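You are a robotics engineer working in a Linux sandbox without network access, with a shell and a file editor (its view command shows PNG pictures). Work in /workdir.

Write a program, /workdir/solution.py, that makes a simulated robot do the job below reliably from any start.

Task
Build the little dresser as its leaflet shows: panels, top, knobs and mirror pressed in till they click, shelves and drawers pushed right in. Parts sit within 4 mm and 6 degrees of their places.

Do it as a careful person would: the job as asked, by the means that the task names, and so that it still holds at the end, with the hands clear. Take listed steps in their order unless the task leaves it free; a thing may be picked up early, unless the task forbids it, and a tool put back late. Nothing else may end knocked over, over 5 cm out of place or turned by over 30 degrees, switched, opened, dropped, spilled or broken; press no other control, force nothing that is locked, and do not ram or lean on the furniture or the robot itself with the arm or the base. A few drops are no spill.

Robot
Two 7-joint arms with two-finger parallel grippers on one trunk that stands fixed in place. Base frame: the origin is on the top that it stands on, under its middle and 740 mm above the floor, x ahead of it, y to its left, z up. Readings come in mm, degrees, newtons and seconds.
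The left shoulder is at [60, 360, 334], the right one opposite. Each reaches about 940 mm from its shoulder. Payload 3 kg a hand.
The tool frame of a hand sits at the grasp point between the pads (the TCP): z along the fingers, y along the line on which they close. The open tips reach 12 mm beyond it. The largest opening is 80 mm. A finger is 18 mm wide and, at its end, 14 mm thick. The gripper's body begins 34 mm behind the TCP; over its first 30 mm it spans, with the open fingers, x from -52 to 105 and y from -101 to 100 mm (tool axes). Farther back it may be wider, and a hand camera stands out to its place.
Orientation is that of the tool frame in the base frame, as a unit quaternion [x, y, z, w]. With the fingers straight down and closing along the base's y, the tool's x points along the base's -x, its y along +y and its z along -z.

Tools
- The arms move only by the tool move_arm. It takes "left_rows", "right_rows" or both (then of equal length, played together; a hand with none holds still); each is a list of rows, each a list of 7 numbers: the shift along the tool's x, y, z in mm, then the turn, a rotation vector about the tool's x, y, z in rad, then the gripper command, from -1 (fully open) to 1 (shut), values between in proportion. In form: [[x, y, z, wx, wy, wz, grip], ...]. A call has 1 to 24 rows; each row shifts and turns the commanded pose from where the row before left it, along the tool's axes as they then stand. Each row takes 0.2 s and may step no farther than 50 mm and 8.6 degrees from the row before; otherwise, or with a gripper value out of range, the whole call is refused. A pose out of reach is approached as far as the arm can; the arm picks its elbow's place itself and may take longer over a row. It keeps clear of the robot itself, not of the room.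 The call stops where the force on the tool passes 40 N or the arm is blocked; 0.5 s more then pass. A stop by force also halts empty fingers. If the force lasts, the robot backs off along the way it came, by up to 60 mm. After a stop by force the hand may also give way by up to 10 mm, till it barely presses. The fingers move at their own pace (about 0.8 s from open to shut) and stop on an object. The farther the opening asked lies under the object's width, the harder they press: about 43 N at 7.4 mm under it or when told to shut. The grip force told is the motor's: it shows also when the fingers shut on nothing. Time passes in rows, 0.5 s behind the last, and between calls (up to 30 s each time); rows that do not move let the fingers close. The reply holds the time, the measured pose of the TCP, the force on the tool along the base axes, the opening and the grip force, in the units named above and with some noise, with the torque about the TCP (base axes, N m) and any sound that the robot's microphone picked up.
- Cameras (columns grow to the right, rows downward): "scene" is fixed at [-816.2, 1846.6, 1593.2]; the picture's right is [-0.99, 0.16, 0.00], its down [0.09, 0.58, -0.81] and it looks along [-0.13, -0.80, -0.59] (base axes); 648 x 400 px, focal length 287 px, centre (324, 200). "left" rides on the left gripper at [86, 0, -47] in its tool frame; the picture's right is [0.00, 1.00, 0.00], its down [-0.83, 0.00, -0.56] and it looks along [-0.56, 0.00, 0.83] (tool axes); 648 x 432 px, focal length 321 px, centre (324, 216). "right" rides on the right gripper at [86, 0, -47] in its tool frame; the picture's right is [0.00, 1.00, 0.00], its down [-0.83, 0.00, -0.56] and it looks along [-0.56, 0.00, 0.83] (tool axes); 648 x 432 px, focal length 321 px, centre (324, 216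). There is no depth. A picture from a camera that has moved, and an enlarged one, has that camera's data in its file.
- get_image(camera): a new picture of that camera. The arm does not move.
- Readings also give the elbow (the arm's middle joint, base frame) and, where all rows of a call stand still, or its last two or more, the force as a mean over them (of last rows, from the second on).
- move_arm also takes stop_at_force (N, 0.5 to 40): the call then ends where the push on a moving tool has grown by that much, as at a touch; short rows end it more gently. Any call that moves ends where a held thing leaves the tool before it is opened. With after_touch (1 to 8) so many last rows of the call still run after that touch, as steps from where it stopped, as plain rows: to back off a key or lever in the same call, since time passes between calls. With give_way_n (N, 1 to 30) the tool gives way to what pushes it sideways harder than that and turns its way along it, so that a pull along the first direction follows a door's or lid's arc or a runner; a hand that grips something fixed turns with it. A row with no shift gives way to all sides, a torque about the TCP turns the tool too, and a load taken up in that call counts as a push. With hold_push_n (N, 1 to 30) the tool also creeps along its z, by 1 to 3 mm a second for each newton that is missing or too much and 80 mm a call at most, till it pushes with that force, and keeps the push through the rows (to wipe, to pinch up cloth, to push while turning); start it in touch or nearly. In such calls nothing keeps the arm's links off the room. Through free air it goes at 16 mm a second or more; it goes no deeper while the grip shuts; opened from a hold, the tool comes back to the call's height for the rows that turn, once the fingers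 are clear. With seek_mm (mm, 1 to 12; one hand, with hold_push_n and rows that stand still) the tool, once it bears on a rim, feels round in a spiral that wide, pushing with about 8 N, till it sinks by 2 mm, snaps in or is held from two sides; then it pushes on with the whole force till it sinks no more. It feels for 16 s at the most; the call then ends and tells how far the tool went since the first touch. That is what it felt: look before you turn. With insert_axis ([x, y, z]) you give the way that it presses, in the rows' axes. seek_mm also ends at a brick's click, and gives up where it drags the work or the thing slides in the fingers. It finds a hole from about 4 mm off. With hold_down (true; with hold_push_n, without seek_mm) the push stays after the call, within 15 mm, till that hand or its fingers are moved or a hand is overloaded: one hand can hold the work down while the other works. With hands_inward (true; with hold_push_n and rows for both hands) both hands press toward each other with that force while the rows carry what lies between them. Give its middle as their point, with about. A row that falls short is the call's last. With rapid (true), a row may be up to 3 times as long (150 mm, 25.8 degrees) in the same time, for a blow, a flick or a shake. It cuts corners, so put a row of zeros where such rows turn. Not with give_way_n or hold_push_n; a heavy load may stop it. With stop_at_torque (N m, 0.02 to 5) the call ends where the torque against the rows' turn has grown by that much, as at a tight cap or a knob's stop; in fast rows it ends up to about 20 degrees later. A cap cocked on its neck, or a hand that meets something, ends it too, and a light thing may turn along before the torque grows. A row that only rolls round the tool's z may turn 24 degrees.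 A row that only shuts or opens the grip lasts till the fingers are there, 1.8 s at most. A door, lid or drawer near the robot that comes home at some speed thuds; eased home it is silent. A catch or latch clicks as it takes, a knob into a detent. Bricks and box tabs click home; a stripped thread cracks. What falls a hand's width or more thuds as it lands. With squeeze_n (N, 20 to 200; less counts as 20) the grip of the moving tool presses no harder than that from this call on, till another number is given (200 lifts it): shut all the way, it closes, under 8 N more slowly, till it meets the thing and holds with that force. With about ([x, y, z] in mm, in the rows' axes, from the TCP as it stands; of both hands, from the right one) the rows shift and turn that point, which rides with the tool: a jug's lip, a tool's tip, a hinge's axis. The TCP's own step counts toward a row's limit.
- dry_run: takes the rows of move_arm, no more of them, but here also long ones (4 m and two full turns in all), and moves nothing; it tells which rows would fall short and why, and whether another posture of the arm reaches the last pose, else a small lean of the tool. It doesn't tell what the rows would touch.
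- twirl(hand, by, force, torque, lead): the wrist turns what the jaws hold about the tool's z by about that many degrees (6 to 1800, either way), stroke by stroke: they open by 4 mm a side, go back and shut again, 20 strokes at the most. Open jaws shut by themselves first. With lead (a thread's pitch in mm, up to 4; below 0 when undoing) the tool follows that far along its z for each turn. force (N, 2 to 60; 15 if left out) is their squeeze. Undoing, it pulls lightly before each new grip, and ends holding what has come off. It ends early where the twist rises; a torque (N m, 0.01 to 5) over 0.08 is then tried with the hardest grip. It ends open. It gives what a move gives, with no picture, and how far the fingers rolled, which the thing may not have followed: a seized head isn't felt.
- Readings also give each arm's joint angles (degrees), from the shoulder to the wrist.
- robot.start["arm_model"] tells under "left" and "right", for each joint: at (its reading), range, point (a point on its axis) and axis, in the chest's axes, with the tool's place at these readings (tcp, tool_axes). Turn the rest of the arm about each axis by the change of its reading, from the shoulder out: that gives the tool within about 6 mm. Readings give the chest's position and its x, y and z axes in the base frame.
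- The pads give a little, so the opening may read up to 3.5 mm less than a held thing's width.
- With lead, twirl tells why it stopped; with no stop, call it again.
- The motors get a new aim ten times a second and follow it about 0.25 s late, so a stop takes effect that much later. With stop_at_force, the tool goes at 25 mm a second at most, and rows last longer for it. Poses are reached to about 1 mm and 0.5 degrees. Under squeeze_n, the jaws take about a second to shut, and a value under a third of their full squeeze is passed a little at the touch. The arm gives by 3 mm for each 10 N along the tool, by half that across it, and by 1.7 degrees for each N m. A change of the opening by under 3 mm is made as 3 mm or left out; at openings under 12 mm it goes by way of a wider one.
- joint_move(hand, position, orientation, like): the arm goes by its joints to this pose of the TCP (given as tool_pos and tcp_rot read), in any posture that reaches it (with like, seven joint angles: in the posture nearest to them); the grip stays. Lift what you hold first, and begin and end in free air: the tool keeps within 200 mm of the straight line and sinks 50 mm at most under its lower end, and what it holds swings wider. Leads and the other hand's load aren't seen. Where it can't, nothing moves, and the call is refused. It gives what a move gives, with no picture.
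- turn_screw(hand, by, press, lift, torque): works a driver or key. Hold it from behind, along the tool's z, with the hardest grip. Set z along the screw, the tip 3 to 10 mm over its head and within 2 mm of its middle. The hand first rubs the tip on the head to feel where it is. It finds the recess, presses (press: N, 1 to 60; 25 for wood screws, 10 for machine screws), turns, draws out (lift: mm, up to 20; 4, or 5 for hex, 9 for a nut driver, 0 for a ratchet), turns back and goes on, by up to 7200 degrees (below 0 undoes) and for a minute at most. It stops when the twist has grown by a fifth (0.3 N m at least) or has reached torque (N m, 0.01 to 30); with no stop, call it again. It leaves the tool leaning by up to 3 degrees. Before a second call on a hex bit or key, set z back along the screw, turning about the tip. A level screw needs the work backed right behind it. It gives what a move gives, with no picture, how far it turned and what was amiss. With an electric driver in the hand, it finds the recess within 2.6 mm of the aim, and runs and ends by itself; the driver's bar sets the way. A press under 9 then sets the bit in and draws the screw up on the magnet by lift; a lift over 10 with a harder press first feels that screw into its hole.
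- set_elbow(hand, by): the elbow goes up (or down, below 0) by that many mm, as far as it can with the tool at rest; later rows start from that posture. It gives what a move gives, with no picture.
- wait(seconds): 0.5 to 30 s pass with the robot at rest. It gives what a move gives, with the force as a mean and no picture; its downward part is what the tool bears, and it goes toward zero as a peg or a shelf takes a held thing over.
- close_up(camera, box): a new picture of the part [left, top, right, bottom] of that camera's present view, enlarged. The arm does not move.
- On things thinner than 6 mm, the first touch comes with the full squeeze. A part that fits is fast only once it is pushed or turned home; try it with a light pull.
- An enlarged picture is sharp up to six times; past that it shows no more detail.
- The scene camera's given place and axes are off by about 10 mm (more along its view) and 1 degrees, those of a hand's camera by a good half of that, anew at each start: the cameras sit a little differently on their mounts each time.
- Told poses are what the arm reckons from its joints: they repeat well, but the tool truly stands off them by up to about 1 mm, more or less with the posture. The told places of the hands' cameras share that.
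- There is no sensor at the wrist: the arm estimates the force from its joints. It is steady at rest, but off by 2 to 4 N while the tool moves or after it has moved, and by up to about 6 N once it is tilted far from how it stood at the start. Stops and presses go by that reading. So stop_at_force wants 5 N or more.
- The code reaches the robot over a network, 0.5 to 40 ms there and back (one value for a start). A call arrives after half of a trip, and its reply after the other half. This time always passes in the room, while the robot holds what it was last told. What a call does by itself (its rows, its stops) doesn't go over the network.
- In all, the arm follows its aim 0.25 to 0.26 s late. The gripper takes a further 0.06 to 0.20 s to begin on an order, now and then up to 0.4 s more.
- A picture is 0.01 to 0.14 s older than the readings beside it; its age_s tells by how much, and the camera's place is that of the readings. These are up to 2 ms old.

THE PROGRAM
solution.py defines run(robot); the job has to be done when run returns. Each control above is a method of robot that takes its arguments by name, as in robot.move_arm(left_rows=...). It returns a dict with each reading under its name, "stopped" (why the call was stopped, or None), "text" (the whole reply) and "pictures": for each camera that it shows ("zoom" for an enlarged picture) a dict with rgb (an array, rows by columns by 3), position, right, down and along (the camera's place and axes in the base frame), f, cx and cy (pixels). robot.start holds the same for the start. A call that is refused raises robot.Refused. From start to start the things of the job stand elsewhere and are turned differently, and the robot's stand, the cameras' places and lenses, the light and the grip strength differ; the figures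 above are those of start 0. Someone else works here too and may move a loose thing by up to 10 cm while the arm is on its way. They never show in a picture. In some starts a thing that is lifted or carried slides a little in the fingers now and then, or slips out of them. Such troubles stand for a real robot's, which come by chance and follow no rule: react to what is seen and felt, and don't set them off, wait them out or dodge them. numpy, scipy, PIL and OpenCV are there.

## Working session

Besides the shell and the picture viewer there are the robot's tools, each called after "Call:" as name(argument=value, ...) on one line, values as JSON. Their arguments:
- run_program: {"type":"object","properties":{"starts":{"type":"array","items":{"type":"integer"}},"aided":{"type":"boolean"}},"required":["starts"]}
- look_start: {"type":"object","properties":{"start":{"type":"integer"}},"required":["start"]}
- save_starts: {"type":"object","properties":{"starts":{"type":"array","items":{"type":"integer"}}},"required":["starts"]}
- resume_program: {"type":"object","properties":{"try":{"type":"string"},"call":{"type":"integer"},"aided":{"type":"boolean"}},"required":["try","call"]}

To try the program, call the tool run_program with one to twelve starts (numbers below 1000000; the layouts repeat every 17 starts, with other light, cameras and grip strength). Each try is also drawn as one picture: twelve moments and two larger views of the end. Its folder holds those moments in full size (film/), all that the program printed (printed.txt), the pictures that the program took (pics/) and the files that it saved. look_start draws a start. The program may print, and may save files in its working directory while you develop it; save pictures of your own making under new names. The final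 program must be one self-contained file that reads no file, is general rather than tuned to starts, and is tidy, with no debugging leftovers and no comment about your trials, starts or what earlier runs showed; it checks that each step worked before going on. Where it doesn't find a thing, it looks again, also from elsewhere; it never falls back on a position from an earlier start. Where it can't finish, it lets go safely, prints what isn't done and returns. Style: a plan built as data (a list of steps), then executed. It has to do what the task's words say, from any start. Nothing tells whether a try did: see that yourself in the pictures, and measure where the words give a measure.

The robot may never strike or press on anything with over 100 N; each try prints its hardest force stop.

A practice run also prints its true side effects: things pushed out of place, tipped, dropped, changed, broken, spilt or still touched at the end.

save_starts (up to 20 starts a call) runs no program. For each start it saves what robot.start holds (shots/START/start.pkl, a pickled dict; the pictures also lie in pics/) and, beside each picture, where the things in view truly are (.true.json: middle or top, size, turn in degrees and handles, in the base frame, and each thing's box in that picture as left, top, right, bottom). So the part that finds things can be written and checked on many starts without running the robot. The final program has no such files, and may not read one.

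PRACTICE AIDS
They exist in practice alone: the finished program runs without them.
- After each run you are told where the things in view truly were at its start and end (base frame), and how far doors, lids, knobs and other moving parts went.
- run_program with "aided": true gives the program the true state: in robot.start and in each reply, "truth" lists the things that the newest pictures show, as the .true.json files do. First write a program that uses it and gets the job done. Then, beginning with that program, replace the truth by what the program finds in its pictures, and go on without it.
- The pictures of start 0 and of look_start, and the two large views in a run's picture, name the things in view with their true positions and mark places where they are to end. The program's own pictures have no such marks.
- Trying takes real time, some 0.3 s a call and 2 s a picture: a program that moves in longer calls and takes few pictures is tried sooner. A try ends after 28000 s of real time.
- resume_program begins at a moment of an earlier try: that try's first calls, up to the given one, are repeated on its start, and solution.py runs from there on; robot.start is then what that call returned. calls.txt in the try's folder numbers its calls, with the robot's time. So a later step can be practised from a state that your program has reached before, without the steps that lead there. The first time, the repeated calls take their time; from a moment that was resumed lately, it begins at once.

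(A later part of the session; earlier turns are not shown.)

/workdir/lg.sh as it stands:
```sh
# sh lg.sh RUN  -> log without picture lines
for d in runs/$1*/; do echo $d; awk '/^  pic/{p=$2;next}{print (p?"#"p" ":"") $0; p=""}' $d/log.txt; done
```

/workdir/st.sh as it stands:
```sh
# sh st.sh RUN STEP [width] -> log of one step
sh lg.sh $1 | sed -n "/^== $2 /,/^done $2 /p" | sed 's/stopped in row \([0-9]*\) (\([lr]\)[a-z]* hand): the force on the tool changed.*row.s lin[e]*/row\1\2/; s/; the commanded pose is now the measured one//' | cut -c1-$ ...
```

```bash
cd /workdir && cat cfg.json && wc -l src/*.py solution.py && cat final.sh mk.sh
```

```text
{"last":99}
   148 src/edge.py
   324 src/hand.py
    93 src/head.py
  1084 src/job.py
   199 src/kin.py
   146 src/kit.py
    12 src/main.py
   171 src/see.py
   319 src/stock.py
  2570 solution.py
  5066 total
# builds the final program from src/, without the log lines
cat src/head.py src/kit.py src/kin.py src/edge.py src/see.py src/hand.py src/stock.py src/job.py src/main.py | grep -v '^ *log(' > solution.py
python3 -c "import ast;ast.parse(open('solution.py').read())"; grep -n 'log(' solution.py | grep -v np.log; wc -l solution.py
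cat src/head.py src/kit.py src/kin.py src/edge.py src/see.py src/hand.py src/stock.py $(ls src/job.py 2>/dev/null) x0.py e1.py > solution.py; python3 -c "import ast;ast.parse(open(\"solution.py\").read())"
```

Call:
run_program(starts=[115,116,117,118,119,120,121,122,123,124,125,126])

```text
start 115: the program ran to its end; ended at 1382 s after 1123 calls; force stops 0; side effects: none; picture: runs/089_start115/film.png
truly, at the start (base frame, mm): dresser plinth middle [427.0, 76.0, 9.0], turned -165.0 degrees; slide-in shelf middle [403.0, 280.0, 49.0], turned -14.0 degrees; slide-in shelf middle [394.0, 240.0, 49.0], turned -14.0 degrees; little drawer middle [421.0, -67.0, 19.0], turned 173.0 degrees; little drawer middle [181.0, -214.0, 19.0], turned -179.0 degrees; back panel middle [432.0, 399.0, 80.0], turned -14.0 degrees; side panel middle [423.0, 359.0, 80.0], turned -104.0 degrees; side panel middle [413.0, 319.0, 80.0], turned -104.0 degrees; dresser top middle [164.0, 99.0, 14.0], turned 44.0 degrees; round mirror middle [384.0, 200.0, 57.0], turned -14.0 degrees; dresser leaflet middle [644.0, -65.0, 133.0], turned -90.0 degrees; panel block middle [408.0, 299.0, 10.0], turned -104.0 degrees; knob block middle [423.0, -221.0, 9.0], turned -88.0 degrees; dish divider middle [265.0, 495.0, 35.0], turned -180.0 degrees; white corner tray middle [469.0, -440.0, 15.0], turned -90.0 degrees; dish divider middle [265.0, 535.0, 35.0], turned -180.0 degrees
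truly, at the end (base frame, mm): dresser plinth middle [422.0, 40.0, 9.0], turned -75.0 degrees; slide-in shelf middle [419.0, 39.0, 100.0], turned -75.0 degrees; little drawer middle [414.0, 38.0, 37.0], turned -75.0 degrees; little drawer middle [414.0, 38.0, 121.0], turned -75.0 degrees; little drawer middle [414.0, 37.0, 79.0], turned -75.0 degrees; side panel middle [434.0, -18.0, 79.0], turned -75.0 degrees; side panel middle [404.0, 96.0, 79.0], turned 105.0 degrees; dresser top middle [422.0, 40.0, 154.0], turned -75.0 degrees; drawer knob middle [368.0, 25.0, 79.0], turned 105.0 degrees; drawer knob middle [368.0, 26.0, 121.0], turned 105.0 degrees; drawer knob middle [368.0, 26.0, 37.0], turned -75.0 degrees; round mirror middle [445.0, 46.0, 206.0], turned 105.0 degrees
push drawer 3 in: the drawer is not between the fingers
push drawer 3 in: the drawer is not where it was
press the mirror in: no grip gets the mirror to its place

start 116: the program ran to its end; ended at 1330 s after 1086 calls; force stops 0; side effects: none; picture: runs/089_start116/film.png
truly, at the start (base frame, mm): dresser plinth middle [397.0, 52.0, 9.0], turned 29.0 degrees; slide-in shelf middle [413.0, 264.0, 49.0], turned 0.0 degrees; slide-in shelf middle [413.0, 223.0, 49.0], turned 0.0 degrees; little drawer middle [214.0, -21.0, 19.0], turned -168.0 degrees; little drawer middle [436.0, -129.0, 19.0], turned -169.0 degrees; little drawer middle [262.0, -183.0, 19.0], turned 176.0 degrees; back panel middle [412.0, 387.0, 80.0], turned 0.0 degrees; side panel middle [412.0, 346.0, 80.0], turned -90.0 degrees; side panel middle [412.0, 305.0, 80.0], turned -90.0 degrees; dresser top middle [128.0, 184.0, 14.0], turned -25.0 degrees; round mirror middle [413.0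, 182.0, 57.0], turned 0.0 degrees; dresser leaflet middle [640.0, -5.0, 133.0], turned -89.0 degrees; panel block middle [412.0, 285.0, 10.0], turned -90.0 degrees; knob block middle [444.0, -241.0, 9.0], turned -101.0 degrees; dish divider middle [265.0, 495.0, 35.0], turned -180.0 degrees; dish divider middle [265.0, 535.0, 35.0], turned -180.0 degrees
truly, at the end (base frame, mm): dresser plinth middle [400.0, 40.0, 9.0], turned -30.0 degrees; slide-in shelf middle [398.0, 37.0, 100.0], turned -30.0 degrees; slide-in shelf middle [399.0, 38.0, 58.0], turned -30.0 degrees; little drawer middle [395.0, 33.0, 121.0], turned -30.0 degrees; little drawer middle [396.0, 33.0, 79.0], turned -30.0 degrees; little drawer middle [396.0, 33.0, 37.0], turned -30.0 degrees; back panel middle [423.0, 78.0, 79.0], turned -30.0 degrees; side panel middle [450.0, 7.0, 79.0], turned 150.0 degrees; side panel middle [348.0, 67.0, 79.0], turned -30.0 degrees; dresser top middle [400.0, 40.0, 154.0], turned -31.0 degrees; drawer knob middle [372.0, -8.0, 79.0], turned 150.0 degrees; drawer knob middle [371.0, -8.0, 121.0], turned 150.0 degrees; drawer knob middle [372.0, -8.0, 37.0], turned 150.0 degrees; round mirror middle [413.0, 60.0, 206.0], turned -30.0 degrees
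press the mirror in: no grip gets the mirror to its place

start 117: the program ran to its end; ended at 1150 s after 982 calls; force stops 0; side effects: none; picture: runs/089_start117/film.png
truly, at the start (base frame, mm): dresser plinth middle [283.0, 78.0, 9.0], turned -69.0 degrees; slide-in shelf middle [555.0, 281.0, 49.0], turned 16.0 degrees; slide-in shelf middle [566.0, 241.0, 49.0], turned 16.0 degrees; little drawer middle [190.0, -70.0, 19.0], turned -176.0 degrees; little drawer middle [383.0, -80.0, 19.0], turned -171.0 degrees; little drawer middle [240.0, -213.0, 19.0], turned -173.0 degrees; back panel middle [522.0, 399.0, 80.0], turned 16.0 degrees; side panel middle [533.0, 359.0, 80.0], turned -74.0 degrees; side panel middle [544.0, 320.0, 80.0], turned -74.0 degrees; dresser top middle [336.0, 258.0, 14.0], turned 11.0 degrees; drawer knob middle [394.0, -312.0, 8.0], turned 119.0 degrees; round mirror middle [577.0, 202.0, 57.0], turned 16.0 degrees; dresser leaflet middle [624.0, -64.0, 133.0], turned -89.0 degrees; panel block middle [550.0, 300.0, 10.0], turned -74.0 degrees; knob block middle [420.0, -227.0, 9.0], turned -94.0 degrees; dish divider middle [265.0, 495.0, 35.0], turned -180.0 degrees
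truly, at the end (base frame, mm): dresser plinth middle [395.0, 120.0, 9.0], turned 89.0 degrees; back panel middle [351.0, 121.0, 79.0], turned 89.0 degrees; side panel middle [397.0, 61.0, 79.0], turned -91.0 degrees; dresser top middle [395.0, 120.0, 154.0], turned 89.0 degrees; round mirror middle [371.0, 120.0, 206.0], turned 89.0 degrees
push drawer 3 in: the left arm does not get there

start 118: the program ran to its end; ended at 1360 s after 1085 calls; force stops 0; side effects: none; picture: runs/089_start118/film.png
truly, at the start (base frame, mm): dresser plinth middle [398.0, 364.0, 9.0], turned 48.0 degrees; slide-in shelf middle [520.0, 578.0, 49.0], turned 9.0 degrees; slide-in shelf middle [527.0, 538.0, 49.0], turned 9.0 degrees; little drawer middle [196.0, 232.0, 19.0], turned -145.0 degrees; little drawer middle [354.0, 188.0, 19.0], turned 177.0 degrees; back panel middle [500.0, 700.0, 80.0], turned 9.0 degrees; side panel middle [507.0, 659.0, 80.0], turned -81.0 degrees; side panel middle [514.0, 619.0, 80.0], turned -81.0 degrees; dresser top middle [219.0, 574.0, 14.0], turned -9.0 degrees; drawer knob middle [481.0, 5.0, 8.0], turned -87.0 degrees; round mirror middle [534.0, 497.0, 57.0], turned 9.0 degrees; dresser leaflet middle [627.0, 229.0, 133.0], turned -87.0 degrees; panel block middle [517.0, 599.0, 10.0], turned -81.0 degrees; knob block middle [420.0, 60.0, 9.0], turned -90.0 degrees; white corner tray middle [469.0, -140.0, 15.0], turned -90.0 degrees; dish divider middle [265.0, 795.0, 35.0], turned -180.0 degrees
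truly, at the end (base frame, mm): dresser plinth middle [246.0, 660.0, 9.0], turned -120.0 degrees; little drawer middle [239.0, 664.0, 79.0], turned -120.0 degrees; little drawer middle [239.0, 663.0, 121.0], turned -120.0 degrees; little drawer middle [239.0, 663.0, 37.0], turned -120.0 degrees; side panel middle [213.0, 610.0, 79.0], turned 60.0 degrees; side panel middle [273.0, 712.0, 79.0], turned 60.0 degrees; dresser top middle [246.0, 660.0, 154.0], turned -120.0 degrees; round mirror middle [266.0, 648.0, 206.0], turned 60.0 degrees
press the top on: the left hand did not get where it should
press the top on: the top is not where it was

start 119: the program ran to its end; ended at 276 s after 239 calls; force stops 0; side effects: none; picture: runs/089_start119/film.png
truly, at the start (base frame, mm): dresser plinth middle [429.0, 23.0, 9.0], turned 161.0 degrees; slide-in shelf middle [532.0, 281.0, 49.0], turned 1.0 degrees; slide-in shelf middle [533.0, 240.0, 49.0], turned 1.0 degrees; little drawer middle [262.0, -89.0, 19.0], turned 180.0 degrees; little drawer middle [414.0, -116.0, 19.0], turned -180.0 degrees; little drawer middle [226.0, -234.0, 19.0], turned -146.0 degrees; back panel middle [531.0, 404.0, 80.0], turned 1.0 degrees; side panel middle [531.0, 363.0, 80.0], turned -89.0 degrees; side panel middle [532.0, 322.0, 80.0], turned -89.0 degrees; dresser top middle [257.0, 295.0, 14.0], turned 28.0 degrees; drawer knob middle [505.0, -196.0, 8.0], turned -91.0 degrees; round mirror middle [534.0, 199.0, 57.0], turned 1.0 degrees; dresser leaflet middle [646.0, -58.0, 133.0], turned -90.0 degrees; panel block middle [532.0, 302.0, 10.0], turned -89.0 degrees; knob block middle [425.0, -219.0, 9.0], turned -72.0 degrees; white corner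 tray middle [469.0, -440.0, 15.0], turned -90.0 degrees
truly, at the end (base frame, mm): dresser plinth middle [430.0, 22.0, 9.0], turned 161.0 degrees; slide-in shelf middle [532.0, 281.0, 49.0], turned 1.0 degrees; slide-in shelf middle [533.0, 240.0, 49.0], turned 1.0 degrees; little drawer middle [262.0, -89.0, 19.0], turned 180.0 degrees; little drawer middle [414.0, -116.0, 19.0], turned -180.0 degrees; little drawer middle [226.0, -234.0, 19.0], turned -146.0 degrees; back panel middle [416.0, -19.0, 79.0], turned -19.0 degrees; side panel middle [487.0, 6.0, 79.0], turned -19.0 degrees; side panel middle [375.0, 45.0, 79.0], turned 161.0 degrees; dresser top middle [430.0, 22.0, 154.0], turned 161.0 degrees; round mirror middle [533.0, 199.0, 57.0], turned 1.0 degrees
stand the dresser where there is room: there is no room to lay the dresser down
stand the dresser where there is room: there is no room to lay the dresser down
stand the dresser where there is room: there is no room to lay the dresser down
stand the dresser where there is room: there is no room to lay the dresser down
stand the dresser where there is room: there is no room to lay the dresser down
FAILED 5

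start 120: the program ran to its end; ended at 1188 s after 990 calls; force stops 0; side effects: none; picture: runs/089_start120/film.png
truly, at the start (base frame, mm): dresser plinth middle [408.0, 26.0, 9.0], turned -28.0 degrees; slide-in shelf middle [530.0, 276.0, 49.0], turned -13.0 degrees; slide-in shelf middle [520.0, 236.0, 49.0], turned -13.0 degrees; little drawer middle [226.0, -45.0, 19.0], turned 151.0 degrees; little drawer middle [420.0, -149.0, 19.0], turned 171.0 degrees; little drawer middle [216.0, -212.0, 19.0], turned 163.0 degrees; back panel middle [559.0, 395.0, 80.0], turned -13.0 degrees; side panel middle [549.0, 355.0, 80.0], turned -103.0 degrees; side panel middle [539.0, 316.0, 80.0], turned -103.0 degrees; dresser top middle [362.0, 309.0, 14.0], turned 87.0 degrees; drawer knob middle [523.0, -260.0, 8.0], turned 110.0 degrees; round mirror middle [511.0, 196.0, 57.0], turned -13.0 degrees; dresser leaflet middle [644.0, -65.0, 133.0], turned -90.0 degrees; panel block middle [535.0, 296.0, 10.0], turned -103.0 degrees; knob block middle [426.0, -241.0, 9.0], turned -89.0 degrees; dish divider middle [265.0, 495.0, 35.0], turned -180.0 degrees
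truly, at the end (base frame, mm): dresser plinth middle [432.0, 81.0, 9.0], turned 90.0 degrees; slide-in shelf middle [435.0, 81.0, 100.0], turned -90.0 degrees; little drawer middle [441.0, 81.0, 121.0], turned 90.0 degrees; little drawer middle [440.0, 81.0, 79.0], turned 90.0 degrees; little drawer middle [440.0, 82.0, 37.0], turned 90.0 degrees; back panel middle [388.0, 81.0, 79.0], turned 90.0 degrees; side panel middle [435.0, 22.0, 79.0], turned -90.0 degrees; side panel middle [436.0, 140.0, 79.0], turned -91.0 degrees; dresser top middle [432.0, 81.0, 154.0], turned 90.0 degrees; drawer knob middle [488.0, 81.0, 37.0], turned -90.0 degrees; drawer knob middle [488.0, 81.0, 79.0], turned -90.0 degrees; drawer knob middle [489.0, 81.0, 121.0], turned 90.0 degrees; round mirror middle [408.0, 81.0, 206.0], turned 89.0 degrees
push drawer 2 in: the drawer has shifted
push drawer 3 in: the drawer is not between the fingers
push drawer 3 in: the drawer is not where it was

start 121: the program ran to its end; ended at 1161 s after 965 calls; force stops 0; side effects: none; picture: runs/089_start121/film.png
truly, at the start (base frame, mm): dresser plinth middle [301.0, 79.0, 9.0], turned 1.0 degrees; slide-in shelf middle [512.0, 288.0, 49.0], turned 19.0 degrees; slide-in shelf middle [526.0, 249.0, 49.0], turned 19.0 degrees; little drawer middle [268.0, -94.0, 19.0], turned 154.0 degrees; little drawer middle [430.0, -75.0, 19.0], turned 177.0 degrees; little drawer middle [237.0, -247.0, 19.0], turned 170.0 degrees; back panel middle [472.0, 404.0, 80.0], turned 19.0 degrees; side panel middle [485.0, 365.0, 80.0], turned -71.0 degrees; side panel middle [499.0, 327.0, 80.0], turned -71.0 degrees; dresser top middle [302.0, 274.0, 14.0], turned 79.0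 degrees; drawer knob middle [383.0, -268.0, 8.0], turned 13.0 degrees; drawer knob middle [422.0, -205.0, 20.0], turned -83.0 degrees; drawer knob middle [467.0, -235.0, 8.0], turned 145.0 degrees; round mirror middle [539.0, 211.0, 57.0], turned 19.0 degrees; dresser leaflet middle [620.0, -88.0, 133.0], turned -91.0 degrees; panel block middle [505.0, 307.0, 10.0], turned -71.0 degrees
truly, at the end (base frame, mm): dresser plinth middle [433.0, 83.0, 9.0], turned 89.0 degrees; little drawer middle [441.0, 83.0, 79.0], turned 89.0 degrees; little drawer middle [441.0, 83.0, 121.0], turned 89.0 degrees; little drawer middle [441.0, 82.0, 37.0], turned 89.0 degrees; back panel middle [389.0, 84.0, 79.0], turned -91.0 degrees; side panel middle [435.0, 24.0, 79.0], turned -91.0 degrees; dresser top middle [433.0, 83.0, 154.0], turned 89.0 degrees; drawer knob middle [489.0, 83.0, 79.0], turned -91.0 degrees; drawer knob middle [489.0, 81.0, 37.0], turned -91.0 degrees; drawer knob middle [489.0, 82.0, 121.0], turned -91.0 degrees; round mirror middle [409.0, 83.0, 206.0], turned -91.0 degrees
press knob 3 in: no grip gets the knob to its place

start 122: the program ran to its end; ended at 1216 s after 1011 calls; force stops 0; side effects: none; picture: runs/089_start122/film.png
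truly, at the start (base frame, mm): dresser plinth middle [233.0, 89.0, 9.0], turned -98.0 degrees; slide-in shelf middle [446.0, 232.0, 49.0], turned -4.0 degrees; slide-in shelf middle [443.0, 191.0, 49.0], turned -4.0 degrees; little drawer middle [200.0, -77.0, 19.0], turned -175.0 degrees; little drawer middle [442.0, -45.0, 19.0], turned 166.0 degrees; little drawer middle [210.0, -226.0, 19.0], turned -152.0 degrees; back panel middle [455.0, 355.0, 80.0], turned -4.0 degrees; side panel middle [452.0, 314.0, 80.0], turned -94.0 degrees; side panel middle [449.0, 273.0, 80.0], turned -94.0 degrees; dresser top middle [278.0, 279.0, 14.0], turned -78.0 degrees; drawer knob middle [463.0, -270.0, 8.0], turned -90.0 degrees; round mirror middle [440.0, 150.0, 57.0], turned -4.0 degrees; dresser leaflet middle [641.0, -51.0, 133.0], turned -89.0 degrees; panel block middle [447.0, 253.0, 10.0], turned -94.0 degrees; dish divider middle [265.0, 495.0, 35.0], turned -180.0 degrees; knob block middle [430.0, -230.0, 9.0], turned -90.0 degrees
truly, at the end (base frame, mm): dresser plinth middle [338.0, 62.0, 9.0], turned 75.0 degrees; little drawer middle [345.0, 60.0, 121.0], turned 75.0 degrees; little drawer middle [346.0, 60.0, 79.0], turned 75.0 degrees; little drawer middle [346.0, 60.0, 37.0], turned 75.0 degrees; back panel middle [296.0, 73.0, 79.0], turned 76.0 degrees; side panel middle [326.0, 4.0, 79.0], turned -104.0 degrees; dresser top middle [338.0, 62.0, 154.0], turned 75.0 degrees; drawer knob middle [392.0, 48.0, 37.0], turned -105.0 degrees; drawer knob middle [392.0, 47.0, 121.0], turned -105.0 degrees; drawer knob middle [392.0, 48.0, 79.0], turned 75.0 degrees; round mirror middle [315.0, 68.0, 206.0], turned 76.0 degrees
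push drawer 1 in: the left arm does not get there

start 123: the program ran to its end; ended at 1239 s after 1003 calls; force stops 0; side effects: none; picture: runs/089_start123/film.png
truly, at the start (base frame, mm): dresser plinth middle [341.0, 461.0, 9.0], turned 151.0 degrees; slide-in shelf middle [498.0, 671.0, 49.0], turned -8.0 degrees; slide-in shelf middle [492.0, 630.0, 49.0], turned -8.0 degrees; little drawer middle [236.0, 303.0, 19.0], turned 180.0 degrees; little drawer middle [445.0, 301.0, 19.0], turned 179.0 degrees; little drawer middle [284.0, 149.0, 19.0], turned -179.0 degrees; back panel middle [514.0, 793.0, 80.0], turned -8.0 degrees; side panel middle [509.0, 752.0, 80.0], turned -98.0 degrees; side panel middle [503.0, 712.0, 80.0], turned -98.0 degrees; dresser top middle [183.0, 661.0, 14.0], turned -104.0 degrees; drawer knob middle [512.0, 85.0, 8.0], turned 35.0 degrees; round mirror middle [487.0, 590.0, 57.0], turned -8.0 degrees; knob block middle [434.0, 176.0, 9.0], turned -90.0 degrees; white corner tray middle [469.0, -40.0, 15.0], turned -90.0 degrees; dresser leaflet middle [627.0, 328.0, 133.0], turned -88.0 degrees; panel block middle [500.0, 691.0, 10.0], turned -98.0 degrees
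truly, at the end (base frame, mm): dresser plinth middle [317.0, 720.0, 9.0], turned 75.0 degrees; little drawer middle [324.0, 719.0, 37.0], turned 75.0 degrees; back panel middle [274.0, 731.0, 79.0], turned 75.0 degrees; side panel middle [335.0, 777.0, 79.0], turned -105.0 degrees; side panel middle [305.0, 663.0, 79.0], turned -104.0 degrees; dresser top middle [317.0, 720.0, 154.0], turned 75.0 degrees; round mirror middle [294.0, 726.0, 206.0], turned -105.0 degrees
press the right side in: the left hand did not get where it should
press the right side in: the side is not where it was
press knob 3 in: no grip gets the knob to its place

start 124: the program ran to its end; ended at 1147 s after 968 calls; force stops 0; side effects: none; picture: runs/089_start124/film.png
truly, at the start (base frame, mm): dresser plinth middle [319.0, 146.0, 9.0], turned -29.0 degrees; slide-in shelf middle [460.0, 395.0, 49.0], turned 29.0 degrees; slide-in shelf middle [480.0, 359.0, 49.0], turned 29.0 degrees; little drawer middle [423.0, 1.0, 19.0], turned -176.0 degrees; little drawer middle [256.0, -136.0, 19.0], turned -179.0 degrees; back panel middle [401.0, 503.0, 80.0], turned 29.0 degrees; side panel middle [421.0, 467.0, 80.0], turned -61.0 degrees; side panel middle [440.0, 431.0, 80.0], turned -61.0 degrees; dresser top middle [233.0, 455.0, 14.0], turned 167.0 degrees; drawer knob middle [422.0, -98.0, 8.0], turned 4.0 degrees; drawer knob middle [480.0, -130.0, 20.0], turned -90.0 degrees; round mirror middle [499.0, 323.0, 57.0], turned 29.0 degrees; dresser leaflet middle [622.0, 15.0, 133.0], turned -88.0 degrees; dish divider middle [265.0, 595.0, 35.0], turned -180.0 degrees; panel block middle [450.0, 413.0, 10.0], turned -61.0 degrees; dish divider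 middle [265.0, 635.0, 35.0], turned -180.0 degrees
truly, at the end (base frame, mm): dresser plinth middle [390.0, 142.0, 9.0], turned 89.0 degrees; little drawer middle [400.0, 142.0, 121.0], turned 89.0 degrees; little drawer middle [398.0, 142.0, 37.0], turned 89.0 degrees; little drawer middle [398.0, 141.0, 79.0], turned 89.0 degrees; back panel middle [346.0, 142.0, 79.0], turned 89.0 degrees; side panel middle [395.0, 200.0, 79.0], turned -91.0 degrees; side panel middle [392.0, 82.0, 79.0], turned -91.0 degrees; dresser top middle [390.0, 142.0, 154.0], turned 89.0 degrees; drawer knob middle [446.0, 140.0, 79.0], turned -91.0 degrees; drawer knob middle [448.0, 141.0, 121.0], turned -91.0 degrees; drawer knob middle [446.0, 141.0, 37.0], turned -91.0 degrees; round mirror middle [366.0, 142.0, 206.0], turned -91.0 degrees
stand the dresser up: the plinth has shifted

start 125: the program ran to its end; ended at 1118 s after 929 calls; force stops 0; side effects: none; picture: runs/089_start125/film.png
truly, at the start (base frame, mm): dresser plinth middle [295.0, 139.0, 9.0], turned -120.0 degrees; slide-in shelf middle [495.0, 375.0, 49.0], turned -1.0 degrees; slide-in shelf middle [494.0, 334.0, 49.0], turned -1.0 degrees; little drawer middle [250.0, -19.0, 19.0], turned 177.0 degrees; little drawer middle [425.0, -14.0, 19.0], turned -180.0 degrees; little drawer middle [256.0, -163.0, 19.0], turned 174.0 degrees; back panel middle [497.0, 498.0, 80.0], turned -1.0 degrees; side panel middle [497.0, 457.0, 80.0], turned -91.0 degrees; side panel middle [496.0, 416.0, 80.0], turned -91.0 degrees; dresser top middle [265.0, 412.0, 14.0], turned 26.0 degrees; drawer knob middle [462.0, -166.0, 20.0], turned -126.0 degrees; round mirror middle [494.0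, 293.0, 57.0], turned -1.0 degrees; dresser leaflet middle [626.0, 31.0, 133.0], turned -90.0 degrees; knob block middle [421.0, -137.0, 9.0], turned -126.0 degrees; panel block middle [495.0, 396.0, 10.0], turned -91.0 degrees; dish divider middle [265.0, 595.0, 35.0], turned -180.0 degrees
truly, at the end (base frame, mm): dresser plinth middle [358.0, 141.0, 9.0], turned 89.0 degrees; little drawer middle [366.0, 141.0, 121.0], turned 89.0 degrees; back panel middle [314.0, 142.0, 79.0], turned 89.0 degrees; side panel middle [360.0, 82.0, 79.0], turned 89.0 degrees; dresser top middle [358.0, 141.0, 154.0], turned 89.0 degrees; round mirror middle [334.0, 141.0, 206.0], turned -90.0 degrees

start 126: the program ran to its end; ended at 1208 s after 972 calls; force stops 0; side effects: none; picture: runs/089_start126/film.png
truly, at the start (base frame, mm): dresser plinth middle [238.0, 114.0, 9.0], turned 44.0 degrees; slide-in shelf middle [441.0, 237.0, 49.0], turned -3.0 degrees; slide-in shelf middle [439.0, 196.0, 49.0], turned -3.0 degrees; little drawer middle [200.0, -88.0, 19.0], turned 155.0 degrees; little drawer middle [420.0, -116.0, 19.0], turned -178.0 degrees; little drawer middle [228.0, -253.0, 19.0], turned 167.0 degrees; back panel middle [447.0, 360.0, 80.0], turned -3.0 degrees; side panel middle [445.0, 319.0, 80.0], turned -93.0 degrees; side panel middle [443.0, 278.0, 80.0], turned -93.0 degrees; dresser top middle [233.0, 328.0, 14.0], turned -71.0 degrees; drawer knob middle [446.0, -243.0, 20.0], turned -92.0 degrees; drawer knob middle [477.0, -292.0, 8.0], turned -1.0 degrees; round mirror middle [437.0, 155.0, 57.0], turned -3.0 degrees; dresser leaflet middle [646.0, -77.0, 133.0], turned -91.0 degrees; panel block middle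 [442.0, 258.0, 10.0], turned -93.0 degrees; knob block middle [446.0, -243.0, 9.0], turned -92.0 degrees
truly, at the end (base frame, mm): dresser plinth middle [400.0, 19.0, 9.0], turned 150.0 degrees; slide-in shelf middle [401.0, 21.0, 100.0], turned 150.0 degrees; little drawer middle [403.0, 26.0, 121.0], turned 150.0 degrees; little drawer middle [403.0, 26.0, 79.0], turned 150.0 degrees; little drawer middle [403.0, 26.0, 37.0], turned 150.0 degrees; back panel middle [378.0, -19.0, 79.0], turned -30.0 degrees; side panel middle [350.0, 51.0, 79.0], turned -30.0 degrees; side panel middle [452.0, -8.0, 79.0], turned 150.0 degrees; dresser top middle [400.0, 19.0, 154.0], turned 150.0 degrees; drawer knob middle [427.0, 67.0, 37.0], turned -30.0 degrees; drawer knob middle [427.0, 67.0, 79.0], turned -30.0 degrees; drawer knob middle [427.0, 68.0, 121.0], turned -30.0 degrees; round mirror middle [388.0, -2.0, 206.0], turned -30.0 degrees
press the top on: the right arm does not get there
press the top on: the right arm does not get there
press the mirror in: no grip gets the mirror to its place
```

```bash
cd /workdir && sh st.sh 089_start119 5 220 | head -60; ls runs/089_start119 | head -30
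```

```text
== 5 stand the dresser where there is room
TROUBLE there is no room to lay the dresser down
TROUBLE there is no room to lay the dresser down
TROUBLE there is no room to lay the dresser down
TROUBLE there is no room to lay the dresser down
TROUBLE there is no room to lay the dresser down
done 5 False clock 268.50 cpu 3.54
calls.txt
film
film.png
log.txt
pics
printed.txt
solution.py
state1.pkl
state2.pkl
state3.pkl
state4.pkl
state5.pkl
state6.pkl
v001.pkl
v002.pkl
v003.pkl
v004.pkl
v005.pkl
v006.pkl
v007.pkl
v008.pkl
v009.pkl
v010.pkl
v011.pkl
v012.pkl
v013.pkl
v014.pkl
v015.pkl
v016.pkl
v017.pkl
```

```bash
cd /workdir && grep -n "def \|^class " src/job.py | head -150
```

```text
14:def pinches(at, closings, leans, width, opening, cost=0.0, short=None, rest=HERE):
20:def boss_grips():
25:def top_grips():
30:def drawer_grips():
43:def knob_grips():
56:def edge_grips(z, height, width, opening, slope=0):
62:def face_grips(places, thickness, short):
68:def spare_panel_grips(half, thick, head):
74:def spare_drawer_grips():
104:def tipped(angle):
109:def leaning(T):
114:def tipping(start, end):
119:def lifting(height):
128:def prying(T):
136:def footing(part):
141:def edge_on(part, grip):
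146:def sagging(T):
151:def handy(T, spot):
156:class Planner(Scout):
159:    def __init__(self, robot):
164:    def tilting(self):
169:    def supposing(self, part, T, parent=None):
177:    def load(self, part, grip):
180:    def lift(self, part):
183:    def pick_way(self, part, grip, motion):
187:    def lead(self, part, spot, height):
192:    def place_way(self, part, grip, spot):
198:    def pickup(self, hand, part, grip, motion, lets_go=False):
209:    def placing(self, pick, part, spot):
220:    def grips_of(self, part):
228:    def ranked(self, grips, part):
233:    def takeable(self, part):
236:    def picks(self, part, grips):
242:    def transfer(self, part, spots, enough=99):
263:    def seats(self, name, seat):
269:    def free_spots(self, part, rest, outline, rating, check):
288:    def holds_with(self, part, T, check):
292:    def remoteness(self, places, best):
297:    def stages(self, part, rest, check, tumbles=False):
299:        def rating(places):
309:    def push_option(self, part):
320:    def tip_option(self, motion):
324:    def sites(self):
326:        def rating(places):
334:    def workable(self):
345:    def fillable(self):
348:    def loose(self, name):
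351:    def reachable(self, name, seat):
359:    def next_move(self, part, seat):
370:    def unloading(self, part):
381:    def detours(self, part, goal):
391:    def skimming(self, option, part):
402:    def sliding(self, part, goal):
414:    def touches(self, part, points, headings, lean, back=None):
423:    def drags(self, part):
432:    def escapes(self, part):
445:    def pushes(self, part, way):
451:    def shoving(self, part):
467:    def pry_option(self, part):
471:    def backstops(self, part):
481:    def is_seated(self, part, seat):
486:    def asides(self, block, check):
492:    def clearings(self, parts, seat):
507:    def shunting(self, part):
526:class Builder(Planner):
531:    def grasp(self, option, part, motion):
558:    def check_hold(self, hand):
565:    def regard(self, hand, view=None, limit=6):
577:        def fits(view, tries):
593:    def verify_hold(self, hand, view=None, limit=6):
597:    def let_go(self, hand, opening):
603:    def set_down(self, hand, part, spot, height=30):
628:    def drag(self, hand, way):
637:    def shove(self, part):
659:    def shunt(self, part):
671:    def slide(self, part, goal):
686:    def pry(self, part, place):
693:        def measure_both():
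715:    def stand_up(self, part):
729:    def press(self, hand, most, deepest, relax=True):
739:    def right_itself(self, hand):
744:    def clicked(self, since):
747:    def look_from_aside(self, hand, part, spot):
770:    def line_up(self, hand, part, spot, views, aside):
785:    def feel_in(self, hand, part, spot, seek):
815:    def insert(self, hand, part, spot):
830:    def ease_in(self, hand, tool):
838:    def push_home(self, part, seat):
870:    def carry(self, option, part):
895:    def fit(self, name, seat):
926:    def put_aside(self, thing):
934:    def hardship(self, part, T):
939:    def make_room(self):
950:    def tip(self, end):
972:    def leave_dresser(self, hand):
977:    def look_over(self):
1003:    def stand_clear(self):
1010:    def back_off(self):
1019:    def attempt(self, step):
1044:    def give_up(self):
1067:def fitting(words, part, seat):
```

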